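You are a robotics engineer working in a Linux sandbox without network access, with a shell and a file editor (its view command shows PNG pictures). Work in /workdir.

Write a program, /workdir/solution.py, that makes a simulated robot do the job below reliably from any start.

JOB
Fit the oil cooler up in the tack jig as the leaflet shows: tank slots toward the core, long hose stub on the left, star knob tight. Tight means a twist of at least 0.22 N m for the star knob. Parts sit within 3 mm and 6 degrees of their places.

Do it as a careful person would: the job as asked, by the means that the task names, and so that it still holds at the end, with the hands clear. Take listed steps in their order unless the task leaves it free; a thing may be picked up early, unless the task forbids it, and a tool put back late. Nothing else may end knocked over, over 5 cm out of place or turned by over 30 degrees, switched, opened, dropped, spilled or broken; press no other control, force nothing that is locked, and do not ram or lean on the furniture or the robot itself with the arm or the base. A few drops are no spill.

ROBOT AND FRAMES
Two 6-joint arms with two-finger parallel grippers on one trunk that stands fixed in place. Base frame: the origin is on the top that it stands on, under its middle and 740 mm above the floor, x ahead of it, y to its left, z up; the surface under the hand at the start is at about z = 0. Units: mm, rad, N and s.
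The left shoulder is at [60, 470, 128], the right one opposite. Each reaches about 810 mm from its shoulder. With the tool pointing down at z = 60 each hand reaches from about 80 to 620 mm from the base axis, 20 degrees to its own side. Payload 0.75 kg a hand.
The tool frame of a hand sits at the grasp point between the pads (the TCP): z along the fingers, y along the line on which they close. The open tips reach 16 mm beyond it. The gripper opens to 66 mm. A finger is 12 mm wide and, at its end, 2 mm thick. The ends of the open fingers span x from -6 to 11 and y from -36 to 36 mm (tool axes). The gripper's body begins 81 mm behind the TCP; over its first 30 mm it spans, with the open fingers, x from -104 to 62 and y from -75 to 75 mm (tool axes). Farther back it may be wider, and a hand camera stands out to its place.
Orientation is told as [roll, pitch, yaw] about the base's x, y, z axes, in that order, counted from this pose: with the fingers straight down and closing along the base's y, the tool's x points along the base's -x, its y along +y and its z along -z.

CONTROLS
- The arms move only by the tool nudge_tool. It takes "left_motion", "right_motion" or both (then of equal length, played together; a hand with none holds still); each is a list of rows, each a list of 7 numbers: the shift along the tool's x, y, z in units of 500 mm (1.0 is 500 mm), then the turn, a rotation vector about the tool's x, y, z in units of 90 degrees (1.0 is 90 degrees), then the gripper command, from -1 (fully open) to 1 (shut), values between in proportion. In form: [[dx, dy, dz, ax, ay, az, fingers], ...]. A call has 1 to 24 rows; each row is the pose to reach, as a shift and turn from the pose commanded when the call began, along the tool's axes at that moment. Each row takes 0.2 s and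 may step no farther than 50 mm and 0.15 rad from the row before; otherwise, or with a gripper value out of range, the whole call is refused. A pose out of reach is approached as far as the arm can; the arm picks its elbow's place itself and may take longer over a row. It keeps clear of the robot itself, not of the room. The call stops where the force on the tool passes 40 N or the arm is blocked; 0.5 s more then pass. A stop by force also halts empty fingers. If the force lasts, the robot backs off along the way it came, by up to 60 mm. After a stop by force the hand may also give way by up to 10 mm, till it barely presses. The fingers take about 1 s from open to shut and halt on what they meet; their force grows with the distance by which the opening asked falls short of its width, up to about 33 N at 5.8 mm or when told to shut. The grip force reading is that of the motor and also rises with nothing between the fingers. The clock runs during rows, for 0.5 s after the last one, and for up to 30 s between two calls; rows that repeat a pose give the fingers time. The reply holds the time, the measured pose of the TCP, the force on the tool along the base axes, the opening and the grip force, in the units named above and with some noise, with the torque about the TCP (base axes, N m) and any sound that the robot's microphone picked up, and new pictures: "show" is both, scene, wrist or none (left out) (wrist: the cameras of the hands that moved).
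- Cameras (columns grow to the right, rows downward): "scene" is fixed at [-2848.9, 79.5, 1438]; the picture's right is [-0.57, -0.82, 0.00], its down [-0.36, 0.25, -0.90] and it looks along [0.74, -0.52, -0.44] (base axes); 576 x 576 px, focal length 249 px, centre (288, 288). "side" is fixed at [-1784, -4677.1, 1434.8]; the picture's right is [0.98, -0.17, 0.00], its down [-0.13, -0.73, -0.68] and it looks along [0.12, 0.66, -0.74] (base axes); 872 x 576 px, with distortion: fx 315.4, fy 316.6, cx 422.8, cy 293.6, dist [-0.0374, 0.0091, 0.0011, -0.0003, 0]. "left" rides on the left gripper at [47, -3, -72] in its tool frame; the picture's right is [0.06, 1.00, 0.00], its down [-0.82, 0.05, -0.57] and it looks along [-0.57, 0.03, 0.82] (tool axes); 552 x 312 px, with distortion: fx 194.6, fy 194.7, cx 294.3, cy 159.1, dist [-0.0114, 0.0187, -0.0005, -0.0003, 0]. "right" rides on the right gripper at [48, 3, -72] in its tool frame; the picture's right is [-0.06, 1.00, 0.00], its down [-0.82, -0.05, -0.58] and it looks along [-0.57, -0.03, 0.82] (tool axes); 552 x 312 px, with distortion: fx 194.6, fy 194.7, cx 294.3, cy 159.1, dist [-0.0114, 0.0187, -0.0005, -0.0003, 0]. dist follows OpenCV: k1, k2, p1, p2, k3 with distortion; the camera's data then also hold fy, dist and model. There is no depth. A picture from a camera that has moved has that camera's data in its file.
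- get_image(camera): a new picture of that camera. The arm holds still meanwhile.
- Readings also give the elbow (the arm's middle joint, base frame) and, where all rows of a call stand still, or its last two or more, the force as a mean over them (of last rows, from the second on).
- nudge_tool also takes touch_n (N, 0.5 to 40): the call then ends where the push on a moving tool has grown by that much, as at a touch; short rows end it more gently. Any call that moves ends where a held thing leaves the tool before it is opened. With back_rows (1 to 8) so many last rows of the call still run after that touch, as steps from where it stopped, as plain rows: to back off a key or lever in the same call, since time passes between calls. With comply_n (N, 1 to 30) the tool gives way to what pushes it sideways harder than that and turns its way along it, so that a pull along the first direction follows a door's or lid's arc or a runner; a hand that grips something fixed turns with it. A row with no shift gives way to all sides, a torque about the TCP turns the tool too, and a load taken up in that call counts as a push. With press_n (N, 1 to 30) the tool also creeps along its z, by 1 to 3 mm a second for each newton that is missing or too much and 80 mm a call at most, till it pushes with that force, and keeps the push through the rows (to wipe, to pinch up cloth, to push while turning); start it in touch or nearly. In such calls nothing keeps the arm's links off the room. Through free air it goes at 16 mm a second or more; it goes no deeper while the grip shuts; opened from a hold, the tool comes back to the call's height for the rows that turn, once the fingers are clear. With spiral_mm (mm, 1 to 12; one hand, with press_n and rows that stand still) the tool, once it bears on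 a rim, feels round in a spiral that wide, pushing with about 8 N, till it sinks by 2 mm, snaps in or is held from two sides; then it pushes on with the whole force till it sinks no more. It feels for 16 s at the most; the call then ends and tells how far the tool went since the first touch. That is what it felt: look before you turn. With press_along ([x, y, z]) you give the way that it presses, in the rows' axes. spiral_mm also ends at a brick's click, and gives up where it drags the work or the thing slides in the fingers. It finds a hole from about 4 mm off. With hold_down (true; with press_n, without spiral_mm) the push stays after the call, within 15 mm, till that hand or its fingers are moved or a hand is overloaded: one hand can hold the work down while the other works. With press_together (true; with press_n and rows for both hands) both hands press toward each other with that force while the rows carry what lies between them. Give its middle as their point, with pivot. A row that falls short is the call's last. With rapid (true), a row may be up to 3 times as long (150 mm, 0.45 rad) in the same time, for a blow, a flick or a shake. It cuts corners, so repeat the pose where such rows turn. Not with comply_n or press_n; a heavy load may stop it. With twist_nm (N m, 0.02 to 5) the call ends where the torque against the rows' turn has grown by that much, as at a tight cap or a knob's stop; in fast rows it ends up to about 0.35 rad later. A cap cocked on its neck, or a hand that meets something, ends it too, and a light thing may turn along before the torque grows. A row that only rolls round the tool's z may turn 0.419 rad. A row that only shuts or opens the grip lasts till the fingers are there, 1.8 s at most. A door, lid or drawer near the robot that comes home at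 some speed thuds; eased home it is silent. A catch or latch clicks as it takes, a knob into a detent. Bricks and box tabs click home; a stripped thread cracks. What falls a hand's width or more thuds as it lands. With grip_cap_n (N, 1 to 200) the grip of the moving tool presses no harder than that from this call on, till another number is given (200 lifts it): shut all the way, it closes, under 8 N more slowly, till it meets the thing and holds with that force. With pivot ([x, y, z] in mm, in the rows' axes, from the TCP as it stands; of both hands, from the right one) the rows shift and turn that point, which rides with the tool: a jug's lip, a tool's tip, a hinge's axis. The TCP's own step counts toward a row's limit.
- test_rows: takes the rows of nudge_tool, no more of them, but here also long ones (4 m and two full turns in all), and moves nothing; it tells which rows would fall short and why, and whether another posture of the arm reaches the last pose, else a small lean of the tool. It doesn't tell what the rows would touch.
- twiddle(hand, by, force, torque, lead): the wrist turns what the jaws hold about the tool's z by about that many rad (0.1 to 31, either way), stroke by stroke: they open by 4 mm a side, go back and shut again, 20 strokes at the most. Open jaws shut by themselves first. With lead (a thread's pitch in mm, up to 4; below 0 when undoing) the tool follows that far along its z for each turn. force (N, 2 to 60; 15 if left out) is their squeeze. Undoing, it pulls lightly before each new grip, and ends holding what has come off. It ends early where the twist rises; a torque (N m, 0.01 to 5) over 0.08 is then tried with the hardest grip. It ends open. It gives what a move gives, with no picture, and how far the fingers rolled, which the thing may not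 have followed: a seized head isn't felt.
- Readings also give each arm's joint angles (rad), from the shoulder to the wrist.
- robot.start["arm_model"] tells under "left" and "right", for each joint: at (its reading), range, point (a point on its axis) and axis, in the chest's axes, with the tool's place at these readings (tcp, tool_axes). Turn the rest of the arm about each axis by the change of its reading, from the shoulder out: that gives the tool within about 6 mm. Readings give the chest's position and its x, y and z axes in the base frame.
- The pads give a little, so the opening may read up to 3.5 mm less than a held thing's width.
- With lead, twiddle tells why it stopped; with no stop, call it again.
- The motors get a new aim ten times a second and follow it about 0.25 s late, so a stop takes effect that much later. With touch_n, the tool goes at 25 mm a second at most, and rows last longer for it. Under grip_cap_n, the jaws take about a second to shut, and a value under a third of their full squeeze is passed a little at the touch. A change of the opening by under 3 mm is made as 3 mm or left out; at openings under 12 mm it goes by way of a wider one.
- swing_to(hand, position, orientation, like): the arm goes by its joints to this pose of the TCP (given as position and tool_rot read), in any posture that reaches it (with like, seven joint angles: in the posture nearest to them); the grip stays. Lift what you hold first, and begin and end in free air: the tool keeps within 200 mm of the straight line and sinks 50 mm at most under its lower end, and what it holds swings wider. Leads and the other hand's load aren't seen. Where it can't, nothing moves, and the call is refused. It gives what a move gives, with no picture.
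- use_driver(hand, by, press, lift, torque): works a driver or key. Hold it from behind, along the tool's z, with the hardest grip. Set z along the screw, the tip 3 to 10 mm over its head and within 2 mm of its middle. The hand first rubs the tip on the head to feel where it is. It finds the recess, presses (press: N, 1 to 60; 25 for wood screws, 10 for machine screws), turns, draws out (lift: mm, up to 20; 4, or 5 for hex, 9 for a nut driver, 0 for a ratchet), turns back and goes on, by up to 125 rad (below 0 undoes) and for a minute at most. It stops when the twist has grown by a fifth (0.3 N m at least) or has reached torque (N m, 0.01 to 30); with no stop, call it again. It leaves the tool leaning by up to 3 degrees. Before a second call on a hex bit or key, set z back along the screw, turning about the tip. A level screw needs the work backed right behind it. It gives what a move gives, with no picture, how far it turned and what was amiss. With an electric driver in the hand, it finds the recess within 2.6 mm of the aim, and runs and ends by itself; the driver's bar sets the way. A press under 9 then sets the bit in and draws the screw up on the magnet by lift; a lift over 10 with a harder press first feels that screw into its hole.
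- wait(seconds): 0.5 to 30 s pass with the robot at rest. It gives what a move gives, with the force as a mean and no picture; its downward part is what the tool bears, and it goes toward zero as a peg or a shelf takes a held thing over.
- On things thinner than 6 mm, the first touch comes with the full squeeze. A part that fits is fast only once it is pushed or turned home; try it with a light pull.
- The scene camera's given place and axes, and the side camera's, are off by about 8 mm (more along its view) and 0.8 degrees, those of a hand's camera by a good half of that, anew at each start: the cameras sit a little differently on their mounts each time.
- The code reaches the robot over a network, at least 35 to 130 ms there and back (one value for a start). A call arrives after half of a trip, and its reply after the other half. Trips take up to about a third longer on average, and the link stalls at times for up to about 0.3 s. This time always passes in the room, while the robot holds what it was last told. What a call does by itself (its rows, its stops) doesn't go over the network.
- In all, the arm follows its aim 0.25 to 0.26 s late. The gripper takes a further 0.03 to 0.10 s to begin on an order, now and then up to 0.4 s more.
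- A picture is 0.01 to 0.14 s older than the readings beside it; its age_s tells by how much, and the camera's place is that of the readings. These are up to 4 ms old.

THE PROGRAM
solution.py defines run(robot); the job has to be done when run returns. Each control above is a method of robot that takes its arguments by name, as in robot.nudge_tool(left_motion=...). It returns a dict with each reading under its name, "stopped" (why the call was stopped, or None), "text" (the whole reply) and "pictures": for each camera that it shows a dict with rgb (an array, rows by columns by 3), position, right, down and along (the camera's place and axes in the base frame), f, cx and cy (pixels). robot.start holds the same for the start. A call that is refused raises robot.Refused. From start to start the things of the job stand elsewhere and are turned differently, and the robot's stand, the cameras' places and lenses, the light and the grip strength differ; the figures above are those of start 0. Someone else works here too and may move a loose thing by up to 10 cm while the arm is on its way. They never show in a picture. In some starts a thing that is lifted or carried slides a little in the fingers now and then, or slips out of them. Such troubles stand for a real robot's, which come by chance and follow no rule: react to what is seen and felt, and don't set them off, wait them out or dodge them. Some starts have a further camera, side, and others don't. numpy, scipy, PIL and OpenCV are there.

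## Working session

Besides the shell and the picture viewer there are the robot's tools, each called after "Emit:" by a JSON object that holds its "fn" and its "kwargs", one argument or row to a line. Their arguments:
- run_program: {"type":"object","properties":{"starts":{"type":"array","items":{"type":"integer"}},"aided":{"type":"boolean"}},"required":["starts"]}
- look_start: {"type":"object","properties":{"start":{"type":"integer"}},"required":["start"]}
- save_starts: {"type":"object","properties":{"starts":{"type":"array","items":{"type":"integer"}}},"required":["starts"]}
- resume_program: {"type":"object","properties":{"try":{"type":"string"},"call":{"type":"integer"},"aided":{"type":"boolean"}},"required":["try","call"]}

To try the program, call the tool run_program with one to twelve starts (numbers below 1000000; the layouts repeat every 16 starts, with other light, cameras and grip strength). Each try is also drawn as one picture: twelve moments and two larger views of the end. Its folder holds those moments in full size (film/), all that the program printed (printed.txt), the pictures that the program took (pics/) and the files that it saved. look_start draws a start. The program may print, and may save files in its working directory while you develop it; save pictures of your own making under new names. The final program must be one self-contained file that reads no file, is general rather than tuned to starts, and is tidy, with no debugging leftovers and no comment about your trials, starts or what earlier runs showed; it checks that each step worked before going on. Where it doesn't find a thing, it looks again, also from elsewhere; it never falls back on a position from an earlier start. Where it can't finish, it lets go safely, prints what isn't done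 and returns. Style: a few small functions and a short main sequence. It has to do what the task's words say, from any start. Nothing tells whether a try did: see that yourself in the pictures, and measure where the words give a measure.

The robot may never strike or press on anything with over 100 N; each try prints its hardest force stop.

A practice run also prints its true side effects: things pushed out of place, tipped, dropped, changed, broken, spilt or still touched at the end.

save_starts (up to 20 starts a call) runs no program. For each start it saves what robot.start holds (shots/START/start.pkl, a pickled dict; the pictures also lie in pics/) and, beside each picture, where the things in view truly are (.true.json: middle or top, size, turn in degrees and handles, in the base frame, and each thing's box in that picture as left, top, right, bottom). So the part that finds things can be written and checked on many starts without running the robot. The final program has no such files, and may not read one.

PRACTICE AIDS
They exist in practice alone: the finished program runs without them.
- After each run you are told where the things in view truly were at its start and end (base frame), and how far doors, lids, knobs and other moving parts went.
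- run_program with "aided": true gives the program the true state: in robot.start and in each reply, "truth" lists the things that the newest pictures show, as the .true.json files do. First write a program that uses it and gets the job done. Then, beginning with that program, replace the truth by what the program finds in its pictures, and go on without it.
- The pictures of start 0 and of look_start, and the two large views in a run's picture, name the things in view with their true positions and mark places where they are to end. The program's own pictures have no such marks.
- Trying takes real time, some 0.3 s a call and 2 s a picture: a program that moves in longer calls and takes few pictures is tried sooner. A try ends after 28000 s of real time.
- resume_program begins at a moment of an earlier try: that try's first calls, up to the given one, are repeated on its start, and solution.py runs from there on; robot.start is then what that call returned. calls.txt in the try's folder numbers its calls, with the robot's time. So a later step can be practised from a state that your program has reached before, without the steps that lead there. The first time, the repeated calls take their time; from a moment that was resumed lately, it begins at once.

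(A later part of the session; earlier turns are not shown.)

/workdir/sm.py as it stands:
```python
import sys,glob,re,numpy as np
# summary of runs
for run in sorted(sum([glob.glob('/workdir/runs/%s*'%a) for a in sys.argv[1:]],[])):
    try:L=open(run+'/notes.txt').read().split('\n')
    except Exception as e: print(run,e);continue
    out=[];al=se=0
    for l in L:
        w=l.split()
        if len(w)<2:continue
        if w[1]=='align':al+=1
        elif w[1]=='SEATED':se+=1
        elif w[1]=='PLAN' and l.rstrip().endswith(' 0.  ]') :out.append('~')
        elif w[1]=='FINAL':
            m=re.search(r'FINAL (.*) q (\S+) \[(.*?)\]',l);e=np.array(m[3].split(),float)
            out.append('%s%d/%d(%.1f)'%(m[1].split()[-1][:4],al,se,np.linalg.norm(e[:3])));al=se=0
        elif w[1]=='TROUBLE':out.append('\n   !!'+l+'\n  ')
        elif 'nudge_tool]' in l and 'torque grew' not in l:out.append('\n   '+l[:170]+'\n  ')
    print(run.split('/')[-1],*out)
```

Emit:
{"fn": "run_program", "kwargs": {
  "starts": [2,4,5,6,7,10],
  "aided": true
}}

```text
start 2: the program ran to its end; ended at 967 s after 563 calls; force stops 0; side effects: none; picture: runs/015_start2/film.png
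truly, at the start (base frame, mm): small core middle [504.0, 287.0, 43.0], turned 127.0 degrees; hold-down strap middle [405.0, -242.0, 5.0], turned -85.0 degrees; foot plate middle [387.0, 134.0, 8.0], turned -7.0 degrees; slotted tank middle [394.0, 276.0, 38.0], turned 161.0 degrees; tank lid middle [260.0, 339.0, 6.0], turned -72.0 degrees; foot plate middle [402.0, 21.0, 8.0], turned 72.0 degrees; slotted tank middle [240.0, -194.0, 38.0], turned 46.0 degrees; tank lid middle [503.0, 83.0, 6.0], turned -17.0 degrees; long hose stub middle [379.0, 428.0, 22.0], turned 69.0 degrees; short threaded boss middle [74.0, -106.0, 12.0], turned -50.0 degrees; star knob middle [381.0, -333.0, 14.0], turned -165.0 degrees; tack jig middle [271.0, 50.0, 61.0], turned -90.0 degrees; leaflet middle [687.0, 155.0, 133.0], turned -89.0 degrees
truly, at the end (base frame, mm): small core middle [249.0, 50.0, 57.0], turned 90.0 degrees; hold-down strap middle [118.0, -107.0, 5.0], turned -90.0 degrees; foot plate middle [249.0, 162.0, 20.0], turned 91.0 degrees; slotted tank middle [249.0, 149.0, 54.0], turned 90.0 degrees; tank lid middle [249.0, 149.0, 92.0], turned -90.0 degrees; foot plate middle [248.0, -62.0, 20.0], turned -90.0 degrees; slotted tank middle [248.0, -49.0, 54.0], turned -90.0 degrees; tank lid middle [248.0, -49.0, 92.0], turned -90.0 degrees; long hose stub middle [250.0, 149.0, 112.0], turned -19.0 degrees; short threaded boss middle [248.0, -49.0, 102.0], turned 98.0 degrees; star knob middle [381.0, -333.0, 14.0], turned -165.0 degrees; wide fin middle [247.0, -495.0, 5.0], turned -90.0 degrees; wide fin middle [332.0, -495.0, 5.0], turned -90.0 degrees; narrow fin middle [407.0, -495.0, 5.0], turned -90.0 degrees; long bar middle [460.0, -495.0, 5.0],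 turned -90.0 degrees; short bar middle [355.0, -685.0, 5.0], turned 0.0 degrees
Looking again, as the fingers do not get down beside the foot plate.
Looking again, as there is no free way for the left arm.
Looking again, as there is no free way for the left arm.
Looking again, as there is no free way for the left arm.
Looking again, as there is no free way for the left arm.
Looking again, as there is no free way for the left arm.
Looking again, as there is no free way for the left arm.
Looking again, as there is no free way for the left arm.
Not done: strap, star knob.
t None calls 564 cpu 194

start 4: the program ran to its end; ended at 988 s after 612 calls; force stops 0; side effects: none; picture: runs/015_start4/film.png
truly, at the start (base frame, mm): small core middle [407.0, 500.0, 43.0], turned 116.0 degrees; hold-down strap middle [225.0, -187.0, 5.0], turned -150.0 degrees; foot plate middle [352.0, 264.0, 8.0], turned 25.0 degrees; slotted tank middle [214.0, 391.0, 38.0], turned -110.0 degrees; tank lid middle [493.0, 164.0, 6.0], turned -8.0 degrees; slotted tank middle [399.0, -279.0, 38.0], turned -163.0 degrees; tank lid middle [371.0, -176.0, 6.0], turned 29.0 degrees; short threaded boss middle [457.0, -254.0, 12.0], turned -3.0 degrees; star knob middle [259.0, -337.0, 14.0], turned 7.0 degrees; tack jig middle [271.0, 50.0, 61.0], turned -90.0 degrees; leaflet middle [698.0, 11.0, 133.0], turned -87.0 degrees
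truly, at the end (base frame, mm): small core middle [249.0, 49.0, 55.0], turned 90.0 degrees; hold-down strap middle [118.0, -106.0, 5.0], turned 45.0 degrees; foot plate middle [249.0, 161.0, 20.0], turned 91.0 degrees; slotted tank middle [250.0, 148.0, 54.0], turned 91.0 degrees; tank lid middle [250.0, 148.0, 92.0], turned 91.0 degrees; slotted tank middle [248.0, -49.0, 54.0], turned -90.0 degrees; long hose stub middle [250.0, 147.0, 112.0], turned 90.0 degrees; star knob middle [259.0, -337.0, 14.0], turned 7.0 degrees; wide fin middle [247.0, -495.0, 5.0], turned -90.0 degrees; wide fin middle [332.0, -495.0, 5.0], turned -90.0 degrees; narrow fin middle [407.0, -495.0, 5.0], turned -90.0 degrees; long bar middle [460.0, -495.0, 5.0], turned -90.0 degrees; long bar middle [505.0, -495.0, 5.0], turned -90.0 degrees; brazing fixture middle [260.0, -730.0, 47.0], turned -90.0 degrees; graphite block middle [423.0, -730.0, 5.0], turned -90.0 degrees
Looking again, as the tank is not in the hand.
Looking again, as the lid does not go into its seat.
Looking again, as there is no free way for the left arm.
Looking again, as there is no free way for the left arm.
Looking again, as there is no free way for the left arm.
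Looking again, as there is no free way for the left arm.
Looking again, as there is no free way for the left arm.
Looking again, as there is no free way for the left arm.
Not done: strap, star knob.
t None calls 613 cpu 198

start 5: the program ran to its end; ended at 1630 s after 1089 calls; force stops 0; side effects: none; picture: runs/015_start5/film.png
truly, at the start (base frame, mm): small core middle [526.0, 297.0, 43.0], turned -60.0 degrees; hold-down strap middle [505.0, 30.0, 5.0], turned -80.0 degrees; foot plate middle [402.0, 116.0, 8.0], turned 31.0 degrees; slotted tank middle [405.0, 264.0, 38.0], turned -96.0 degrees; tank lid middle [234.0, 492.0, 6.0], turned -147.0 degrees; foot plate middle [289.0, -238.0, 8.0], turned 26.0 degrees; slotted tank middle [464.0, -271.0, 38.0], turned 71.0 degrees; tank lid middle [571.0, -58.0, 6.0], turned 72.0 degrees; long hose stub middle [252.0, 379.0, 22.0], turned 111.0 degrees; star knob middle [365.0, -333.0, 14.0], turned -93.0 degrees; tack jig middle [271.0, 50.0, 61.0], turned -90.0 degrees; leaflet middle [724.0, -4.0, 133.0], turned -88.0 degrees
truly, at the end (base frame, mm): small core middle [256.0, 40.0, 55.0], turned -91.0 degrees; hold-down strap middle [288.0, 39.0, 103.0], turned -91.0 degrees; slotted tank middle [257.0, 138.0, 54.0], turned 89.0 degrees; tank lid middle [258.0, 138.0, 92.0], turned 89.0 degrees; slotted tank middle [253.0, -59.0, 54.0], turned -90.0 degrees; long hose stub middle [258.0, 138.0, 112.0], turned 51.0 degrees; wide fin middle [247.0, -495.0, 5.0], turned -90.0 degrees; wide fin middle [332.0, -495.0, 5.0], turned -90.0 degrees; narrow fin middle [407.0, -495.0, 5.0], turned -90.0 degrees; long bar middle [460.0, -495.0, 5.0], turned -90.0 degrees; long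 bar middle [505.0, -495.0, 5.0], turned -90.0 degrees; brazing fixture middle [260.0, -730.0, 47.0], turned -90.0 degrees; graphite block middle [423.0, -730.0, 5.0], turned -90.0 degrees
Looking again, as the short boss is not where it was seen.
Looking again, as the fingers do not get down beside the strap.
Looking again, as the star knob does not get tight.
Looking again, as no hand can take the star knob.
Looking again, as no hand can take the star knob.
Looking again, as no hand can take the star knob.
Looking again, as no hand can take the star knob.
Looking again, as no hand can take the star knob.
Not done: star knob.
t None calls 1090 cpu 178

start 6: the program ran to its end; ended at 1117 s after 656 calls; force stops 0; side effects: none; picture: runs/015_start6/film.png
truly, at the start (base frame, mm): small core middle [556.0, 378.0, 43.0], turned -71.0 degrees; hold-down strap middle [384.0, -68.0, 5.0], turned 0.0 degrees; foot plate middle [391.0, 146.0, 8.0], turned -131.0 degrees; slotted tank middle [410.0, 261.0, 38.0], turned 31.0 degrees; tank lid middle [242.0, 280.0, 6.0], turned -106.0 degrees; slotted tank middle [401.0, -255.0, 38.0], turned -162.0 degrees; tank lid middle [510.0, 55.0, 6.0], turned 126.0 degrees; star knob middle [254.0, -294.0, 14.0], turned 24.0 degrees; tack jig middle [271.0, 50.0, 61.0], turned -90.0 degrees; leaflet middle [676.0, -48.0, 133.0], turned -93.0 degrees
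truly, at the end (base frame, mm): small core middle [249.0, 50.0, 57.0], turned -90.0 degrees; hold-down strap middle [388.0, -70.0, 5.0], turned 0.0 degrees; slotted tank middle [249.0, 149.0, 54.0], turned 90.0 degrees; foot plate middle [248.0, -62.0, 20.0], turned -90.0 degrees; slotted tank middle [249.0, -49.0, 54.0], turned -90.0 degrees; tank lid middle [249.0, -49.0, 92.0], turned 90.0 degrees; short threaded boss middle [249.0, -49.0, 102.0], turned 21.0 degrees; star knob middle [254.0, -294.0, 14.0], turned 24.0 degrees; wide fin middle [247.0, -495.0, 5.0], turned -90.0 degrees; wide fin middle [332.0, -495.0, 5.0], turned -90.0 degrees; narrow fin middle [407.0, -495.0, 5.0], turned -90.0 degrees; long bar middle [460.0, -495.0, 5.0], turned -90.0 degrees; long bar middle [505.0, -495.0, 5.0], turned -90.0 degrees; short bar middle [355.0, -685.0, 5.0], turned 0.0 degrees; brazing fixture middle [260.0, -730.0, 47.0], turned -90.0 degrees; graphite block middle [423.0, -730.0, 5.0], turned -90.0 degrees
Looking again, as there is no free way for the right arm.
Looking again, as there is no free way for the right arm.
Looking again, as there is no free way for the right arm.
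Looking again, as there is no free way for the right arm.
Looking again, as there is no free way for the right arm.
Looking again, as there is no free way for the right arm.
Looking again, as there is no free way for the right arm.
Looking again, as there is no free way for the right arm.
Not done: strap, star knob.
t None calls 657 cpu 208

start 7: the program ran to its end; ended at 445 s after 237 calls; force stops 1, the hardest at 40 N; side effects: none; picture: runs/015_start7/film.png
truly, at the start (base frame, mm): small core middle [495.0, 425.0, 43.0], turned -131.0 degrees; hold-down strap middle [423.0, 105.0, 5.0], turned 134.0 degrees; foot plate middle [72.0, 170.0, 8.0], turned 117.0 degrees; slotted tank middle [304.0, 321.0, 38.0], turned 39.0 degrees; tank lid middle [507.0, 65.0, 6.0], turned -62.0 degrees; foot plate middle [428.0, -38.0, 8.0], turned 101.0 degrees; slotted tank middle [482.0, -191.0, 38.0], turned -81.0 degrees; long hose stub middle [253.0, 475.0, 22.0], turned -121.0 degrees; star knob middle [373.0, -315.0, 14.0], turned 12.0 degrees; tack jig middle [271.0, 50.0, 61.0], turned -90.0 degrees
truly, at the end (base frame, mm): small core middle [248.0, 49.0, 55.0], turned 90.0 degrees; hold-down strap middle [423.0, 105.0, 5.0], turned 134.0 degrees; foot plate middle [249.0, 162.0, 20.0], turned 90.0 degrees; slotted tank middle [249.0, 149.0, 54.0], turned 90.0 degrees; slotted tank middle [248.0, -49.0, 54.0], turned -90.0 degrees; tank lid middle [161.0, -63.0, 6.0], turned -109.0 degrees; long hose stub middle [253.0, 475.0, 22.0], turned -121.0 degrees; short threaded boss middle [397.0, -250.0, 12.0], turned 84.0 degrees; star knob middle [373.0, -315.0, 14.0], turned 12.0 degrees; wide fin middle [247.0, -495.0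, 5.0], turned -90.0 degrees; wide fin middle [332.0, -495.0, 5.0], turned -90.0 degrees; narrow fin middle [407.0, -495.0, 5.0], turned -90.0 degrees; long bar middle [460.0, -495.0, 5.0], turned -90.0 degrees; long bar middle [505.0, -495.0, 5.0], turned -90.0 degrees; brazing fixture middle [260.0, -730.0, 47.0], turned -90.0 degrees; graphite block middle [423.0, -730.0, 5.0], turned -90.0 degrees
Looking again, as the tank is not in the hand.
Looking again, as the lid is not where it was seen.
Looking again, as there is no free way for the left arm.
Traceback (most recent call last):
  File "solution.py", line 1056, in run
    fit_part(bench, STEPS[len(bench.fitted)][0])
    ~~~~~~~~^^^^^^^^^^^^^^^^^^^^^^^^^^^^^^^^^^^^
  File "solution.py", line 1020, in fit_part
    take(bench, plan)
    ~~~~^^^^^^^^^^^^^
  File "solution.py", line 856, in take
    travel(bench, arm, rise @ part.pose @ plan.grip)
    ~~~~~~^^^^^^^^^^^^^^^^^^^^^^^^^^^^^^^^^^^^^^^^^^
  File "solution.py", line 818, in travel
    arm.settle(T, arm.route(T, bench.things()))
                  ~~~~~~~~~^^^^^^^^^^^^^^^^^^^
  File "solution.py", line 553, in route
    raise Trouble("there is no free way for the %s arm" % self.side)
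<run_path>.Trouble: there is no free way for the left arm

During handling of the above exception, another exception occurred:

Traceback (most recent call last):
  File "solution.py", line 1097, in run
    try: f(Spy(robot))
         ~^^^^^^^^^^^^
  File "solution.py", line 1061, in run
    clear_hands(bench)
    ~~~~~~~~~~~^^^^^^^
  File "solution.py", line 1046, in clear_hands
    park(bench, arm)
    ~~~~^^^^^^^^^^^^
  File "solution.py", line 813, in park
    arm.go(arm.route(home, bench.things()) + [arm.solve(home) + arm.trim])
    ~~~~~~^^^^^^^^^^^^^^^^^^^^^^^^^^^^^^^^^^^^^^^^^^^^^^^^^^^^^^^^^^^^^^^^
  File "solution.py", line 503, in go
    raise Trouble("the %s arm met something on its way" % self.side)
<run_path>.Trouble: the left arm met something on its way
t 445.0 calls 238 cpu 109

start 10: the program ran to its end; ended at 1433 s after 759 calls; force stops 0; side effects: none; picture: runs/015_start10/film.png
truly, at the start (base frame, mm): small core middle [458.0, 251.0, 43.0], turned 17.0 degrees; hold-down strap middle [460.0, -49.0, 5.0], turned 126.0 degrees; foot plate middle [348.0, 97.0, 8.0], turned -163.0 degrees; slotted tank middle [215.0, 430.0, 38.0], turned -22.0 degrees; tank lid middle [337.0, 316.0, 6.0], turned -94.0 degrees; foot plate middle [381.0, -200.0, 8.0], turned 43.0 degrees; slotted tank middle [363.0, -71.0, 38.0], turned 92.0 degrees; tank lid middle [358.0, 24.0, 6.0], turned 47.0 degrees; short threaded boss middle [289.0, -256.0, 12.0], turned 42.0 degrees; star knob middle [256.0, -171.0, 14.0], turned -88.0 degrees; tack jig middle [221.0, 100.0, 61.0], turned -90.0 degrees; leaflet middle [687.0, 106.0, 133.0], turned -88.0 degrees
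truly, at the end (base frame, mm): small core middle [198.0, 100.0, 55.0], turned -90.0 degrees; hold-down strap middle [232.0, 100.0, 103.0], turned -90.0 degrees; foot plate middle [199.0, 211.0, 20.0], turned 91.0 degrees; slotted tank middle [199.0, 198.0, 54.0], turned 91.0 degrees; tank lid middle [200.0, 198.0, 92.0], turned -89.0 degrees; foot plate middle [198.0, -12.0, 20.0], turned -90.0 degrees; slotted tank middle [197.0, 1.0, 54.0], turned -90.0 degrees; long hose stub middle [200.0, 198.0, 112.0], turned -54.0 degrees; star knob middle [240.0, 100.0, 122.0], turned 121.0 degrees; wide fin middle [282.0, -445.0, 5.0], turned -90.0 degrees; wide fin middle [197.0, -445.0, 5.0], turned -90.0 degrees; narrow fin middle [357.0, -445.0, 5.0], turned -90.0 degrees; long bar middle [410.0, -445.0, 5.0], turned -90.0 degrees; long bar middle [455.0, -445.0, 5.0], turned -90.0 degrees; short bar middle [305.0, -635.0, 5.0], turned 0.0 degrees; brazing fixture middle [210.0, -680.0, 47.0], turned -90.0 degrees
Looking again, as there is no free way for the right arm.
Looking again, as the fingers did not close on the foot plate.
Looking again, as the fingers did not close on the foot plate.
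Looking again, as the fingers did not close on the foot plate.
Looking again, as the fingers did not close on the foot plate.
Looking again, as the foot plate is not where it was seen.
Looking again, as there is no free way for the left arm.
Looking again, as the star knob has not stayed in its seat.
Not done: star knob.
t None calls 760 cpu 301
```

```bash
cd /workdir && ls runs | tail -7 && python3 sm.py 015
```

```text
014_start1
015_start10
015_start2
015_start4
015_start5
015_start6
015_start7
015_start10 plat2/1(0.8) ~ 
   !!#69 TROUBLE there is no free way for the right arm
   ~ 
   !!#123 TROUBLE the fingers did not close on the foot plate
   ~ 
   !!#169 TROUBLE the fingers did not close on the foot plate
   ~ 
   !!#215 TROUBLE the fingers did not close on the foot plate
   ~ 
   !!#261 TROUBLE the fingers did not close on the foot plate
   ~ 
   !!#302 TROUBLE the foot plate is not where it was seen
   plat1/1(0.6) core6/3(1.7) tank7/3(1.0) tank3/1(1.0) lid2/1(1.7) lid5/2(0.9) 
   !!#510 TROUBLE there is no free way for the left arm
   stub1/1(1.4) boss1/1(1.0) ~ stra2/1(0.6) ~ knob3/2(3.3) 
   !!#721 TROUBLE the star knob has not stayed in its seat
  
015_start2 plat1/1(0.8) 
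   !!#69 TROUBLE the fingers do not get down beside the foot plate
   plat2/1(0.4) core2/1(2.8) tank2/1(1.1) ~ tank2/1(1.4) lid3/1(1.0) lid2/1(0.9) stub1/1(0.6) boss1/1(0.8) ~ 
   !!#311 TROUBLE there is no free way for the left arm
   
   !!#347 TROUBLE there is no free way for the left arm
   
   !!#383 TROUBLE there is no free way for the left arm
   
   !!#419 TROUBLE there is no free way for the left arm
   
   !!#455 TROUBLE there is no free way for the left arm
   
   !!#491 TROUBLE there is no free way for the left arm
   
   !!#527 TROUBLE there is no free way for the left arm
  
015_start4 plat3/1(1.3) plat1/1(0.6) core2/1(1.0) tank1/1(1.0) 
   #135    [135 nudge_tool] stopped in row 6 (right hand): the held thing left the tool; the commanded pose is now the measured one ['stopped in row 6 (right hand): the held
   
   !!#135 TROUBLE the tank is not in the hand
   tank1/1(0.7) 
   !!#253 TROUBLE the lid does not go into its seat
   lid20/7(0.9) lid2/1(0.8) stub1/1(0.9) boss2/1(0.6) ~ 
   !!#396 TROUBLE there is no free way for the left arm
   
   !!#432 TROUBLE there is no free way for the left arm
   
   !!#468 TROUBLE there is no free way for the left arm
   
   !!#504 TROUBLE there is no free way for the left arm
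   
   !!#540 TROUBLE there is no free way for the left arm
   
   !!#576 TROUBLE there is no free way for the left arm
  
015_start5 plat2/1(0.2) plat2/1(1.1) core1/1(1.7) tank5/1(0.8) tank3/1(1.5) lid1/1(0.9) ~ lid1/1(1.2) stub2/1(0.3) 
   !!#242 TROUBLE the short boss is not where it was seen
   boss1/1(1.2) ~ 
   !!#318 TROUBLE the fingers do not get down beside the strap
   stra2/1(0.2) ~ 
   #572    [572 nudge_tool] stopped in row 6 (left hand): the held thing left the tool; the commanded pose is now the measured one ['stopped in row 6 (left hand): the held t
   
   #602    [602 nudge_tool] stopped in row 10 (left hand): the held thing left the tool; the commanded pose is now the measured one ['stopped in row 10 (left hand): the held
   
   #632    [632 nudge_tool] stopped in row 10 (left hand): the held thing left the tool; the commanded pose is now the measured one ['stopped in row 10 (left hand): the held
   
   #752    [752 nudge_tool] stopped in row 15 (left hand): the held thing left the tool; the commanded pose is now the measured one ['stopped in row 15 (left hand): the held
   
   #812    [812 nudge_tool] stopped in row 10 (left hand): the held thing left the tool; the commanded pose is now the measured one ['stopped in row 10 (left hand): the held
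   
   #867    [867 nudge_tool] stopped in row 2 (left hand): the held thing left the tool; the commanded pose is now the measured one ['stopped in row 2 (left hand): the held t
   
   !!#871 TROUBLE the star knob does not get tight
   
   !!#909 TROUBLE no hand can take the star knob
   
   !!#945 TROUBLE no hand can take the star knob
   
   !!#981 TROUBLE no hand can take the star knob
   
   !!#1017 TROUBLE no hand can take the star knob
   
   !!#1053 TROUBLE no hand can take the star knob
  
015_start6 plat2/1(1.0) plat2/1(0.6) core4/3(2.4) tank3/1(1.4) tank1/1(1.0) lid1/1(0.4) lid5/1(2.1) stub1/1(0.6) boss2/1(0.6) ~ 
   !!#252 TROUBLE there is no free way for the right arm
   ~ 
   !!#302 TROUBLE there is no free way for the right arm
   ~ 
   !!#354 TROUBLE there is no free way for the right arm
   ~ 
   !!#404 TROUBLE there is no free way for the right arm
   ~ 
   !!#456 TROUBLE there is no free way for the right arm
   ~ 
   !!#508 TROUBLE there is no free way for the right arm
   ~ 
   !!#560 TROUBLE there is no free way for the right arm
   ~ 
   !!#612 TROUBLE there is no free way for the right arm
  
015_start7 plat1/1(0.9) plat1/1(0.3) core2/1(1.3) tank1/1(1.3) 
   #136    [136 nudge_tool] stopped in row 5 (right hand): the held thing left the tool; the commanded pose is now the measured one ['stopped in row 5 (right hand): the held
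   
   !!#136 TROUBLE the tank is not in the hand
   tank1/1(0.5) 
   #196    [196 nudge_tool] None ['left hand out of reach, approached as far as the arm can: row 3 (row 3: joint 5 at its end (1 is at the shoulder); short by 8.0 mm and 0.0
   
   !!#198 TROUBLE the lid is not where it was seen
   
   #199    [199 nudge_tool] None ['left hand out of reach, approached as far as the arm can: row 4 (row 4: joint 5 at its end (1 is at the shoulder); short by 39.0 mm and 0.
   
   #200    [200 nudge_tool] None ['left hand out of reach, approached as far as the arm can: row 1 (row 1: joint 5 at its end (1 is at the shoulder); short by 32.0 mm and 0.
   
   #201    [201 nudge_tool] None ['left hand out of reach, approached as far as the arm can: row 1 (row 1: joint 5 at its end (1 is at the shoulder); short by 32.0 mm and 0.
   
   !!#236 TROUBLE there is no free way for the left arm
   
   #237    [237 nudge_tool] stopped in row 6 (left hand): the force on the tool passed its limit at 40 N (the readings are from after the stop); the commanded pose is now th
  
```

```bash
cd /workdir && wc -l src/*.py && cat src/a_geometry.py src/b_vision.py
```

```text
  227 src/a_geometry.py
  179 src/b_vision.py
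  147 src/c_arm.py
  146 src/d_bench.py
   85 src/e_plan.py
  198 src/f_actions.py
   83 src/g_main.py
 1065 total
"""Fits the oil cooler up in its tack jig, guided by the two hand cameras.

Every thing is a wire model that is fitted to the edges in the pictures.  The fingers and the jig calibrate
the cameras and the arms.  Poses are 4 x 4 matrices in the base frame; lengths are in mm, angles in rad.
"""
from collections import namedtuple
from copy import copy
from functools import cached_property, lru_cache
from itertools import product

import cv2
import numpy as np
from numpy.linalg import inv, norm, solve
from scipy.spatial import ConvexHull
from scipy.spatial.transform import Rotation


NOTES=[] #D
def note(*a): #D
    NOTES.append(' '.join('%.2f'%x if isinstance(x,(float,np.floating)) else str(x) for x in a)) #D
def est(*a): pass #D
def dg(x): return np.r_[x[:3],np.degrees(x[3:])].round(1) #D
def shown(view,*items): NOTES.append((view,items)) #D
class Trouble(Exception):
    """A step did not work."""


# ---------------------------------------------------------------- poses

def pose(place=(0, 0, 0), axes=np.eye(3)):
    T = np.eye(4)
    T[:3, :3], T[:3, 3] = axes, place
    return T


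def shift(x=0, y=0, z=0):
    return pose((x, y, z))


def turn(axis, angle):
    """The turn about axis 0, 1 or 2."""
    i, j, T = (axis + 1) % 3, (axis + 2) % 3, np.eye(4)
    T[i, i], T[i, j], T[j, i], T[j, j] = np.cos(angle), -np.sin(angle), np.sin(angle), np.cos(angle)
    return T


def motion(x):
    """The pose for a shift and a rotation vector."""
    return pose(x[:3], cv2.Rodrigues(np.array(x[3:], float))[0])


def offset(A, B):
    """The shift and rotation vector from A to B, in A's axes."""
    D = inv(A) @ B
    return np.r_[D[:3, 3], Rotation.from_matrix(D[:3, :3]).as_rotvec()]


def apply(T, points):
    return points @ T[:3, :3].T + T[:3, 3]


def apart(A, B):
    return norm(A[:2, 3] - B[:2, 3])


DOWN = turn(1, np.pi)


# ---------------------------------------------------------------- models

class Shape:
    """Points on edges (place, direction, normal if it is a round side's outline, weight) and convex solids."""

    def __init__(self, edges=np.zeros((0, 10)), solids=()):
        self.edges, self.solids = edges, list(solids)

    def __add__(self, other):
        return Shape(np.vstack([self.edges, other.edges]), self.solids + other.solids)

    def at(self, T):
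        R, e = T[:3, :3], self.edges
        return Shape(np.c_[apply(T, e[:, :3]), e[:, 3:6] @ R.T, e[:, 6:9] @ R.T, e[:, 9]],
                     [planes @ inv(T) for planes in self.solids])

    @cached_property
    def planes(self):
        return np.vstack(self.solids).astype(np.float32), np.cumsum([0] + [len(s) for s in self.solids[:-1]])

    @cached_property
    def corners(self):
        """The corners of the box round the edges, down to z = 0."""
        points = np.vstack([self.edges[:, :3], (0, 0, 0)])
        return np.array(list(product(*zip(points.min(0), points.max(0)))))

    def gap(self, points):
        """How far the nearest of the points is outside the solids."""
        planes, first = self.planes
        return np.maximum.reduceat(planes[:, :3] @ points.T.astype(np.float32) + planes[:, 3:], first).min()

    def hides(self, eye, points):
        if not self.solids:
            return np.zeros(len(points), bool)
        planes, first = self.planes
        slope = planes[:, :3] @ (points - eye).T.astype(np.float32) + np.float32(1e-9)
        meet = -(planes @ np.float32([*eye, 1]) + np.float32(0.25))[:, None] / slope
        enter = np.maximum.reduceat(meet * (slope < 0), first)
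        return (enter < np.minimum.reduceat(np.where(slope > 0, meet, np.float32(1)), first).clip(None, 1)).any(0)


def union(shapes):
    return sum(shapes, Shape())


def line(a, b, weight=1.0, normal=(0, 0, 0)):
    along = np.subtract(b, a)
    count = max(1, round(norm(along) / 2)) if weight else 0
    places = a + np.outer(np.arange(count) + 0.5, along / max(count, 1))
    return Shape(np.c_[places, np.tile([*along / norm(along), *normal, weight], (count, 1))])


def loop(corners, weight=1.0):
    return union(line(a, b, weight) for a, b in zip(corners, np.roll(corners, -1, 0)))


def rect(x0, x1, y0, y1, z):
    return np.array([[x0, y0, z], [x1, y0, z], [x1, y1, z], [x0, y1, z]], float)


def circle(x, y, z, radius, angles=np.arange(12) * np.pi / 6):
    return np.c_[x + radius * np.cos(angles), y + radius * np.sin(angles), np.full(len(angles), z)]


def ring(x, y, z, radius, weight=1.0, start=0.0, sweep=2 * np.pi):
    count = max(2, round(max(radius / 2, 1.6) * sweep))
    angles = start + (np.arange(count) + 0.5) * sweep / count
    return Shape(np.c_[circle(x, y, z, radius, angles), circle(0, 0, 0, 1, angles + np.pi / 2),
                       np.tile([0, 0, 0, weight], (count, 1))])


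def solid(*corners):
    return Shape(solids=[np.unique(ConvexHull(np.vstack(corners)).equations.round(6), axis=0)])


def prism(lower, upper, top=1.0, side=0.0, bottom=0.0):
    sides = union(line(a, b, side) for a, b in zip(lower, upper))
    return loop(upper, top) + sides + loop(lower, bottom) + solid(lower, upper)


def box(x0, x1, y0, y1, z0, z1, *weights):
    return prism(rect(x0, x1, y0, y1, z0), rect(x0, x1, y0, y1, z1), *weights)


def rod(x, y, z0, z1, radius, weight=1.0):
    sides = union(line((x, y, z0) + radius * n, (x, y, z1) + radius * n, weight, n)
                  for n in circle(0, 0, 0, 1, np.arange(16) * np.pi / 8))
    return sides + solid(circle(x, y, z0, radius), circle(x, y, z1, radius))


def jig_shape():
    """The jig, with its origin on the table under the core's middle, y along the core and x toward the post."""
    shape = box(-45, 90, -155, 155, 0, 11.8, 1, 0, 0.3) + box(60.4, 79.8, -13.7, 13.7, 12, 98, 1, 0.5, 0.3)
    shape += rod(42, 0, 12, 121, 4, 0.4) + ring(42, 0, 122.5, 3) + rod(70, 0, 98, 110, 3) + ring(70, 0, 112.4, 1.6)
    profile = [(20.7, 12), (34.5, 12), (34.5, 38.1), (24.7, 38.1), (20.7, 32.2)]
    for a, b in product((1, -1), repeat=2):
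        shape += prism(*(np.array([(a * x, b * y, z) for x, z in profile]) for y in (40.2, 63.9)), 1, 1, 1)
        shape += rod(a * 11, b * 133, 12, 22, 3, 0.5) + ring(a * 11, b * 133, 24.3, 1.6, 0.5)
    return shape


def knob_shape():
    lobe = ring(15, 0, 27, 4.65, 0.7, -1.4, 2.8) + ring(0, 0, 27, 15.2, 0.7, 0.36, 0.33)
    lobe += ring(15, 0, 15.3, 5.4, 1, -1.7, 3.4) + rod(15, 0, 15.3, 25.5, 5.3, 0)
    lobes = union(lobe.at(turn(2, k * np.pi / 3)) for k in range(6))
    return lobes + ring(0, 0, 27, 4.2, 2) + rod(0, 0, 24, 27, 15.2, 0) + rod(0, 0, 0, 24, 10, 0)


def finger_shape(opening):
    """The outline of both fingers in the tool's frame."""
    shape = Shape()
    for side in (1, -1):
        def at(x, y, z):
            return x, side * (opening / 2 + y), z
        shape += line(at(8.8, 1.7, 13.7), at(17.5, 21.1, -30)) + line(at(-1.1, -0.2, 13.7), at(-18.9, 4.8, -35))
        shape += line(at(8.8, -0.2, 13.7), at(-1.1, -0.2, 13.7), 3)
    return shape


@lru_cache
def hand_points(opening):
    """Points on the outside of the hand, in the tool's frame."""
    def skin(near, far, spacing):
        rims = [np.vstack([np.linspace(a, b, int(np.ptp(far, axis=0).max() / spacing) + 2)
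                           for a, b in zip(corners, np.roll(corners, -1, 0))]) for corners in (near, far)]
        return np.vstack(np.linspace(*rims, int((near[0, 2] - far[0, 2]) / spacing) + 2))
    finger = np.vstack([skin(rect(-3, 9, 0, 2.5, TIP), rect(-21, 21, 0, 25, -40), 6),
                        skin(rect(-21, 21, 0, 25, -40), rect(-26, 26, 0, 25, -81), 9)]) + (0, opening / 2, 0)
    body = [(-32, 32, -75, 75, -81, -115), (-104, -32, -28, 28, -92, -140), (32, 62, -20, 20, -62, -110)]
    return np.vstack([finger, finger * (1, -1, 1)]
                     + [skin(rect(*b[:4], b[4]), rect(*b[:4], b[5]), 12) for b in body])


TIP, PAD = 15.0, 3.5        # the fingertips' middle along the tool's z and x
JIG = jig_shape()
LEAFLET = line((0, -210, 0), (0, 210, 0)) + solid(rect(0, 195, -212, 212, 0), rect(85, 105, -212, 212, 267))
ROBOT = rod(0, 0, 0, 600, 68, 0) + rod(60, 470, 0, 30, 105, 0) + rod(60, -470, 0, 30, 105, 0)

# levels: heights of the clearest edges.  turns: how many ways round it fits.  width, grip: between the fingers,
# and the fingertips' x and z on it.  depth: how far it goes down from the first touch to its seat.
Kind = namedtuple("Kind", "name levels turns width grip depth shape")
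FOOT = Kind("foot plate", (3.7, 16), 1, 33.4, (-13, 7), 12.3,
            box(-31, 31, -20, 20, 0, 3.7) + ring(21, 11, 3.7, 3.7, 2) + ring(21, -11, 3.7, 3.7, 2)
            + box(-27.7, 1.6, -16.7, 16.7, 3.7, 13.7, 0.3)
            + prism(rect(-27.7, 1.6, -16.7, 16.7, 13.7), rect(-26.3, 0.2, -15.3, 15.3, 16.1)))
CORE = Kind("core", (86,), 2, 40, (0, 72), 26, box(-80, 80, -20, 20, 0, 86, 1, 0.3, 0.3))
TANK = Kind("tank", (76,), 1, 40, (0, 58), 12,
            box(-18, 18, -20, 20, 0, 76, 1, 0.3, 0.4) + loop(rect(-15.3, 15.3, -17.3, 17.3, 76)))
LID = Kind("lid", (12,), 2, 40, (0, 6), 6,
           box(-18, 18, -20, 20, 6, 12, 1, 0, 0.2) + ring(0, 0, 12, 10.1) + box(-15, 15, -17, 17, 0, 6, 0))
STUB = Kind("long hose stub", (44,), 12, 18.8, (0, 28), 8,
            ring(0, 0, 44, 6) + ring(0, 0, 44, 8.9) + rod(0, 0, 11.3, 43, 9.4, 0.3)
            + ring(0, 0, 11.3, 13) + rod(0, 0, 8, 11.3, 13, 0) + rod(0, 0, 0, 8, 9.4, 0))
BOSS = Kind("short boss", (24,), 12, 26, (0, 12), 8,
            ring(0, 0, 24, 6.1) + ring(0, 0, 24, 12.2) + rod(0, 0, 8, 23.5, 13, 0.2)
            + ring(0, 0, 8, 13, 0.2) + rod(0, 0, 0, 8, 9.4, 0))
STRAP = Kind("strap", (10,), 1, 26, (0, 2.5), 24.5,
             box(-47, 47, -13, 13, 0, 10, 1, 0.3, 0.5) + ring(9, 0, 10, 4.75, 2) + ring(37, 0, 10, 3.75, 2))
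KNOB = Kind("star knob", (27,), 6, 38, (PAD, 13), 7, knob_shape())


# ---------------------------------------------------------------- fitting models to pictures

Fit = namedtuple("Fit", "pose quality seen information")


class View:
    """A picture of a hand's camera, with the arm's joint readings and the part that the fingers leave free."""

    def __init__(self, arm, picture):
        self.arm, self.joints, self.opening = arm, arm.joints, arm.opening
        self.image = picture["rgb"] * np.float32(100 / max(np.median(picture["rgb"][:120]), 40))
        self.focal = np.array([picture["f"], picture["fy"]])
        self.centre = np.array([picture["cx"], picture["cy"]]) - 0.5
        self.distortion = picture["dist"]
        self.update()

    def update(self):
        """Takes the camera's pose and the fingers' place in the picture from the arm's calibration."""
        self.camera = self.arm.true(self.joints) @ self.arm.mount
        self.free = np.ones(self.image.shape[:2], np.uint8)
        outline = np.array([(-1.1, -0.2, 13.7), (8.8, -0.2, 13.7), (8.8, 1.7, 13.7), (18.5, 23, -35), (22, 22, -43)])
        for side in (1, -1):
            corners = np.vstack([(-23, 6, -46), outline]) + (0, self.opening / 2, 0)
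            uv = self.project(apply(inv(self.arm.mount), corners * (1, side, 1)))
            uv = np.vstack([uv, uv[-1] + (side * 500, 0), (uv[-1, 0] + side * 500, 999), uv[0] + 5 * (uv[0] - uv[1])])
            cv2.fillPoly(self.free, [uv.round().astype(np.int32)], 0)
        self.free = cv2.erode(self.free, np.ones((7, 7), np.uint8))

    def project(self, points):
        """Pixels of points that are given in the camera's frame."""
        x, y = (points[..., k] / np.maximum(points[..., 2], 1) for k in (0, 1))
        k1, k2, p1, p2 = self.distortion[:4]
        r = np.minimum(x * x + y * y, 6)
        scale = 1 + k1 * r + k2 * r * r + 2 * p1 * y + 2 * p2 * x
        return np.stack([x * scale + p2 * r, y * scale + p1 * r], -1) * self.focal + self.centre

    def pixels(self, points):
        return self.project(apply(inv(self.camera), points))

    def sample(self, uv, image=None):
        uv = uv.astype(np.float32)
        return cv2.remap(self.image if image is None else image, uv[..., 0], uv[..., 1],
                         cv2.INTER_CUBIC if image is None else cv2.INTER_NEAREST)

    def shows(self, uv):
        u, v = (uv[..., k].clip(0, self.free.shape[1 - k] - 1).round().astype(int) for k in (0, 1))
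        return (self.free[v, u] > 0) & (np.minimum(u, v) > 3) & (u < self.free.shape[1] - 4) & (v < len(self.free) - 4)

    @cached_property
    def edge_maps(self):
        """For eight directions, how clearly each pixel lies near an edge with that normal."""
        strength, angle = edge_field(cv2.GaussianBlur(self.image, (0, 0), 0.7))
        energies = (strength * np.maximum(2 * np.cos(angle - k * np.pi / 4) - 1, 0) for k in range(8))
        return np.array([cv2.GaussianBlur(e / (e + 36) * self.free, (0, 0), 1.4) for e in energies])

    def visible(self, shape, T, others):
        """The shape's visible edge points, with their pixels, their normals in the picture and their weights."""
        to_camera, eye = inv(self.camera) @ T, (inv(T) @ self.camera)[:3, 3]
        edges, sight = shape.edges, shape.edges[:, :3] - eye
        edges = edges[abs((edges[:, 6:9] * sight).sum(1)) < 0.195 * norm(sight, axis=1)]
        inside = apply(to_camera, edges[:, :3])
        edges = edges[self.shows(self.project(inside)) & (inside[:, 2] > 15)]
        edges = edges[~shape.hides(eye, edges[:, :3]) & ~others.hides(self.camera[:3, 3], apply(T, edges[:, :3]))]
        uv = self.project(apply(to_camera, edges[:, :3]))
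        along = self.project(apply(to_camera, edges[:, :3] + edges[:, 3:6])) - uv
        length = norm(along, axis=1) + 1e-9
        return edges[:, :3], uv, along[:, ::-1] * (1, -1) / length[:, None], edges[:, 9] * np.minimum(length, 1)

    def match(self, shape, T, others, reach):
        """For each visible point: how its pixel follows the pose, how far off the edge is, and two weights."""
        points, uv, normal, weight = self.visible(shape, T, others)
        if not len(points):
            return np.zeros((0, 9))
        steps = np.arange(-reach - 1, reach + 1.1, 0.5)
        across = uv[:, None] + steps[:, None] * normal[:, None]
        profile = sum(self.sample(across + k * normal[:, None, ::-1] * (1, -1)) for k in (-1, 0, 1)) / 3
        slope, steps = norm(profile[:, 2:] - profile[:, :-2], axis=2), steps[2:-2]
        a, b, c = slope[:, :-2], slope[:, 1:-1], slope[:, 2:]
        peaks = b * (b >= a) * (b > c)
        best = np.arange(len(b)), (peaks * np.exp(-(steps / reach) ** 2)).argmax(1)
        error = steps[best[1]] + 0.25 * (a - c)[best] / np.minimum((a - 2 * b + c)[best], -1e-6)
        to_camera = inv(self.camera) @ T
        inside = apply(to_camera, points)
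        pull = normal * self.focal / inside[:, 2:]
        pull = np.c_[pull, -(pull * inside[:, :2]).sum(1) / inside[:, 2]] @ to_camera[:3, :3]
        clear = peaks[best] ** 2 / (peaks[best] ** 2 + 100)
        return np.c_[pull, np.cross(points, pull), error * (clear > 0), weight * clear, weight]

    def score(self, shape, T, others, changes):
        """How well the shape's edges meet the picture's after each of the changes of its pose."""
        points, _, normal, weight = self.visible(shape, T, others)
        every = slice(None, None, len(points) // 250 + 1)
        direction = (np.arctan2(normal[every, 1], normal[every, 0]) * 8 / np.pi).round().astype(int) % 8
        moved = (inv(self.camera) @ T @ changes).astype(np.float32)
        uv = self.project(points[every].astype(np.float32) @ moved[:, :3, :3].transpose(0, 2, 1) + moved[:, None, :3, 3])
        u, v = (uv[..., k].clip(0, self.free.shape[1 - k] - 1).round().astype(int) for k in (0, 1))
        return self.edge_maps[direction, v, u] @ weight[every]


def edge_field(image):
    """The energy of the colour gradient and twice its direction."""
    gx, gy = cv2.Sobel(image, -1, 1, 0) / 8, cv2.Sobel(image, -1, 0, 1) / 8
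    return cv2.cartToPolar((gx * gx - gy * gy).sum(2), 2 * (gx * gy).sum(2))


def refine(views, shape, T, expected, spread, others=Shape(), reaches=(4, 3, 2, 2)):
    """Moves the shape from T onto the edges; spread tells how far it may be from the expected pose."""
    prior = np.diag(np.array(spread, float) ** -2)
    for reach in reaches:
        rows = np.vstack([view.match(shape, T, others, reach) for view in views])
        slopes, error, step = rows[:, :6], rows[:, 6], np.zeros(6)
        for _ in range(4):
            weight = rows[:, 7] / (1 + ((error - slopes @ step) / (0.3 * reach)) ** 2) ** 2
            information = slopes.T @ (slopes * weight[:, None])
            step = solve(information + prior, slopes.T @ (weight * error) - prior @ offset(expected, T))
        T = T @ motion(step)
    return Fit(T, weight.sum() / (rows[:, 8].sum() + 3), rows[:, 8].sum(), information)


def locate(views, shape, expected, spread, others=Shape(), tries=1500):
    """The best fit of the shape, searched for within the spread round the expected pose."""
    draws = np.random.default_rng(0).normal(size=(tries, 6)) * spread
    changes = np.tile(np.eye(4), (tries, 1, 1))
    changes[:, :3, :3], changes[:, :3, 3] = Rotation.from_rotvec(draws[:, 3:]).as_matrix(), draws[:, :3]
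    best = np.argsort(-sum(view.score(shape, expected, others, changes) for view in views))[:3]
    fits = [refine(views, shape, expected @ change, expected, spread, others) for change in (np.eye(4), *changes[best])]
    return max(fits, key=lambda fit: fit.quality * np.sqrt(fit.seen))


def sight(view, shape, spread, others=Shape()):
    """The camera's true pose, from a shape whose place in the base frame is known."""
    fit = locate([view], shape.at(inv(view.camera)), view.camera, spread, others, 5000)
    return fit._replace(pose=view.camera @ inv(fit.pose) @ view.camera)


# ---------------------------------------------------------------- searching the table

CELL = 2.0
TABLE_X, TABLE_Y = np.meshgrid(np.arange(-30, 680, CELL), np.arange(-500, 600, CELL), indexing="ij")


def from_above(view, z):
    """The picture as laid on the level plane at height z, and how well it shows each cell."""
    points = np.dstack([TABLE_X, TABLE_Y, np.full_like(TABLE_X, z)]).astype(np.float32)
    uv, rays = view.pixels(points), points - view.camera[:3, 3].astype(np.float32)
    steepness = -rays[..., 2] / norm(rays, axis=2)
    return view.sample(uv), (view.shows(uv) * (steepness - 0.5).clip(0, 0.3)).astype(np.float32)


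def edge_plan(views, z):
    """The edges on which the views agree at height z, as two maps: cosine and sine of twice their direction."""
    total, count = 0, 0.1
    for view in views:
        image, weight = from_above(view, z)
        energy, angle = edge_field(image)
        strength = weight * energy / (energy + 25)
        total, count = total + np.dstack([strength * np.cos(angle), strength * np.sin(angle)]), count + weight
    return cv2.GaussianBlur(total / count[..., None], (0, 0), 0.7)


def candidates(plans, shape, yaws, count):
    """The poses on the table, with their scores, at which the shape's level edges fit the edge plans best."""
    level = abs(shape.edges[:, 5]) < 0.1
    layers = [Shape(shape.edges[level & (abs(shape.edges[:, 2] - z) < 1.2)]) for z in plans]
    half, scores = int(norm(shape.edges[:, :2], axis=1).max() / CELL) + 1, []
    for yaw in yaws:
        score = 0
        for layer, plan in zip(layers, plans.values()):
            edges, kernel = layer.at(turn(2, yaw)).edges, np.zeros((2 * half + 1, 2 * half + 1, 2), np.float32)
            angle, cells = 2 * np.arctan2(-edges[:, 4], edges[:, 3]), (edges[:, :2] / CELL + half).round().astype(int)
            np.add.at(kernel, tuple(cells.T), np.c_[np.cos(angle), np.sin(angle)] * edges[:, 9:])
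            score += sum(cv2.filter2D(plan[..., k], -1, kernel[..., k]) for k in (0, 1))
        scores.append(score / np.float32(union(layers).edges[:, 9].sum()))
    best, which = np.max(scores, 0), np.argmax(scores, 0)
    peaks = np.argwhere(best == cv2.dilate(best, np.ones((15, 15))))
    peaks = peaks[np.argsort(-best[tuple(peaks.T)])[:count]]
    return [(best[i, j], shift(TABLE_X[i, j], TABLE_Y[i, j]) @ turn(2, yaws[which[i, j]])) for i, j in peaks]
```

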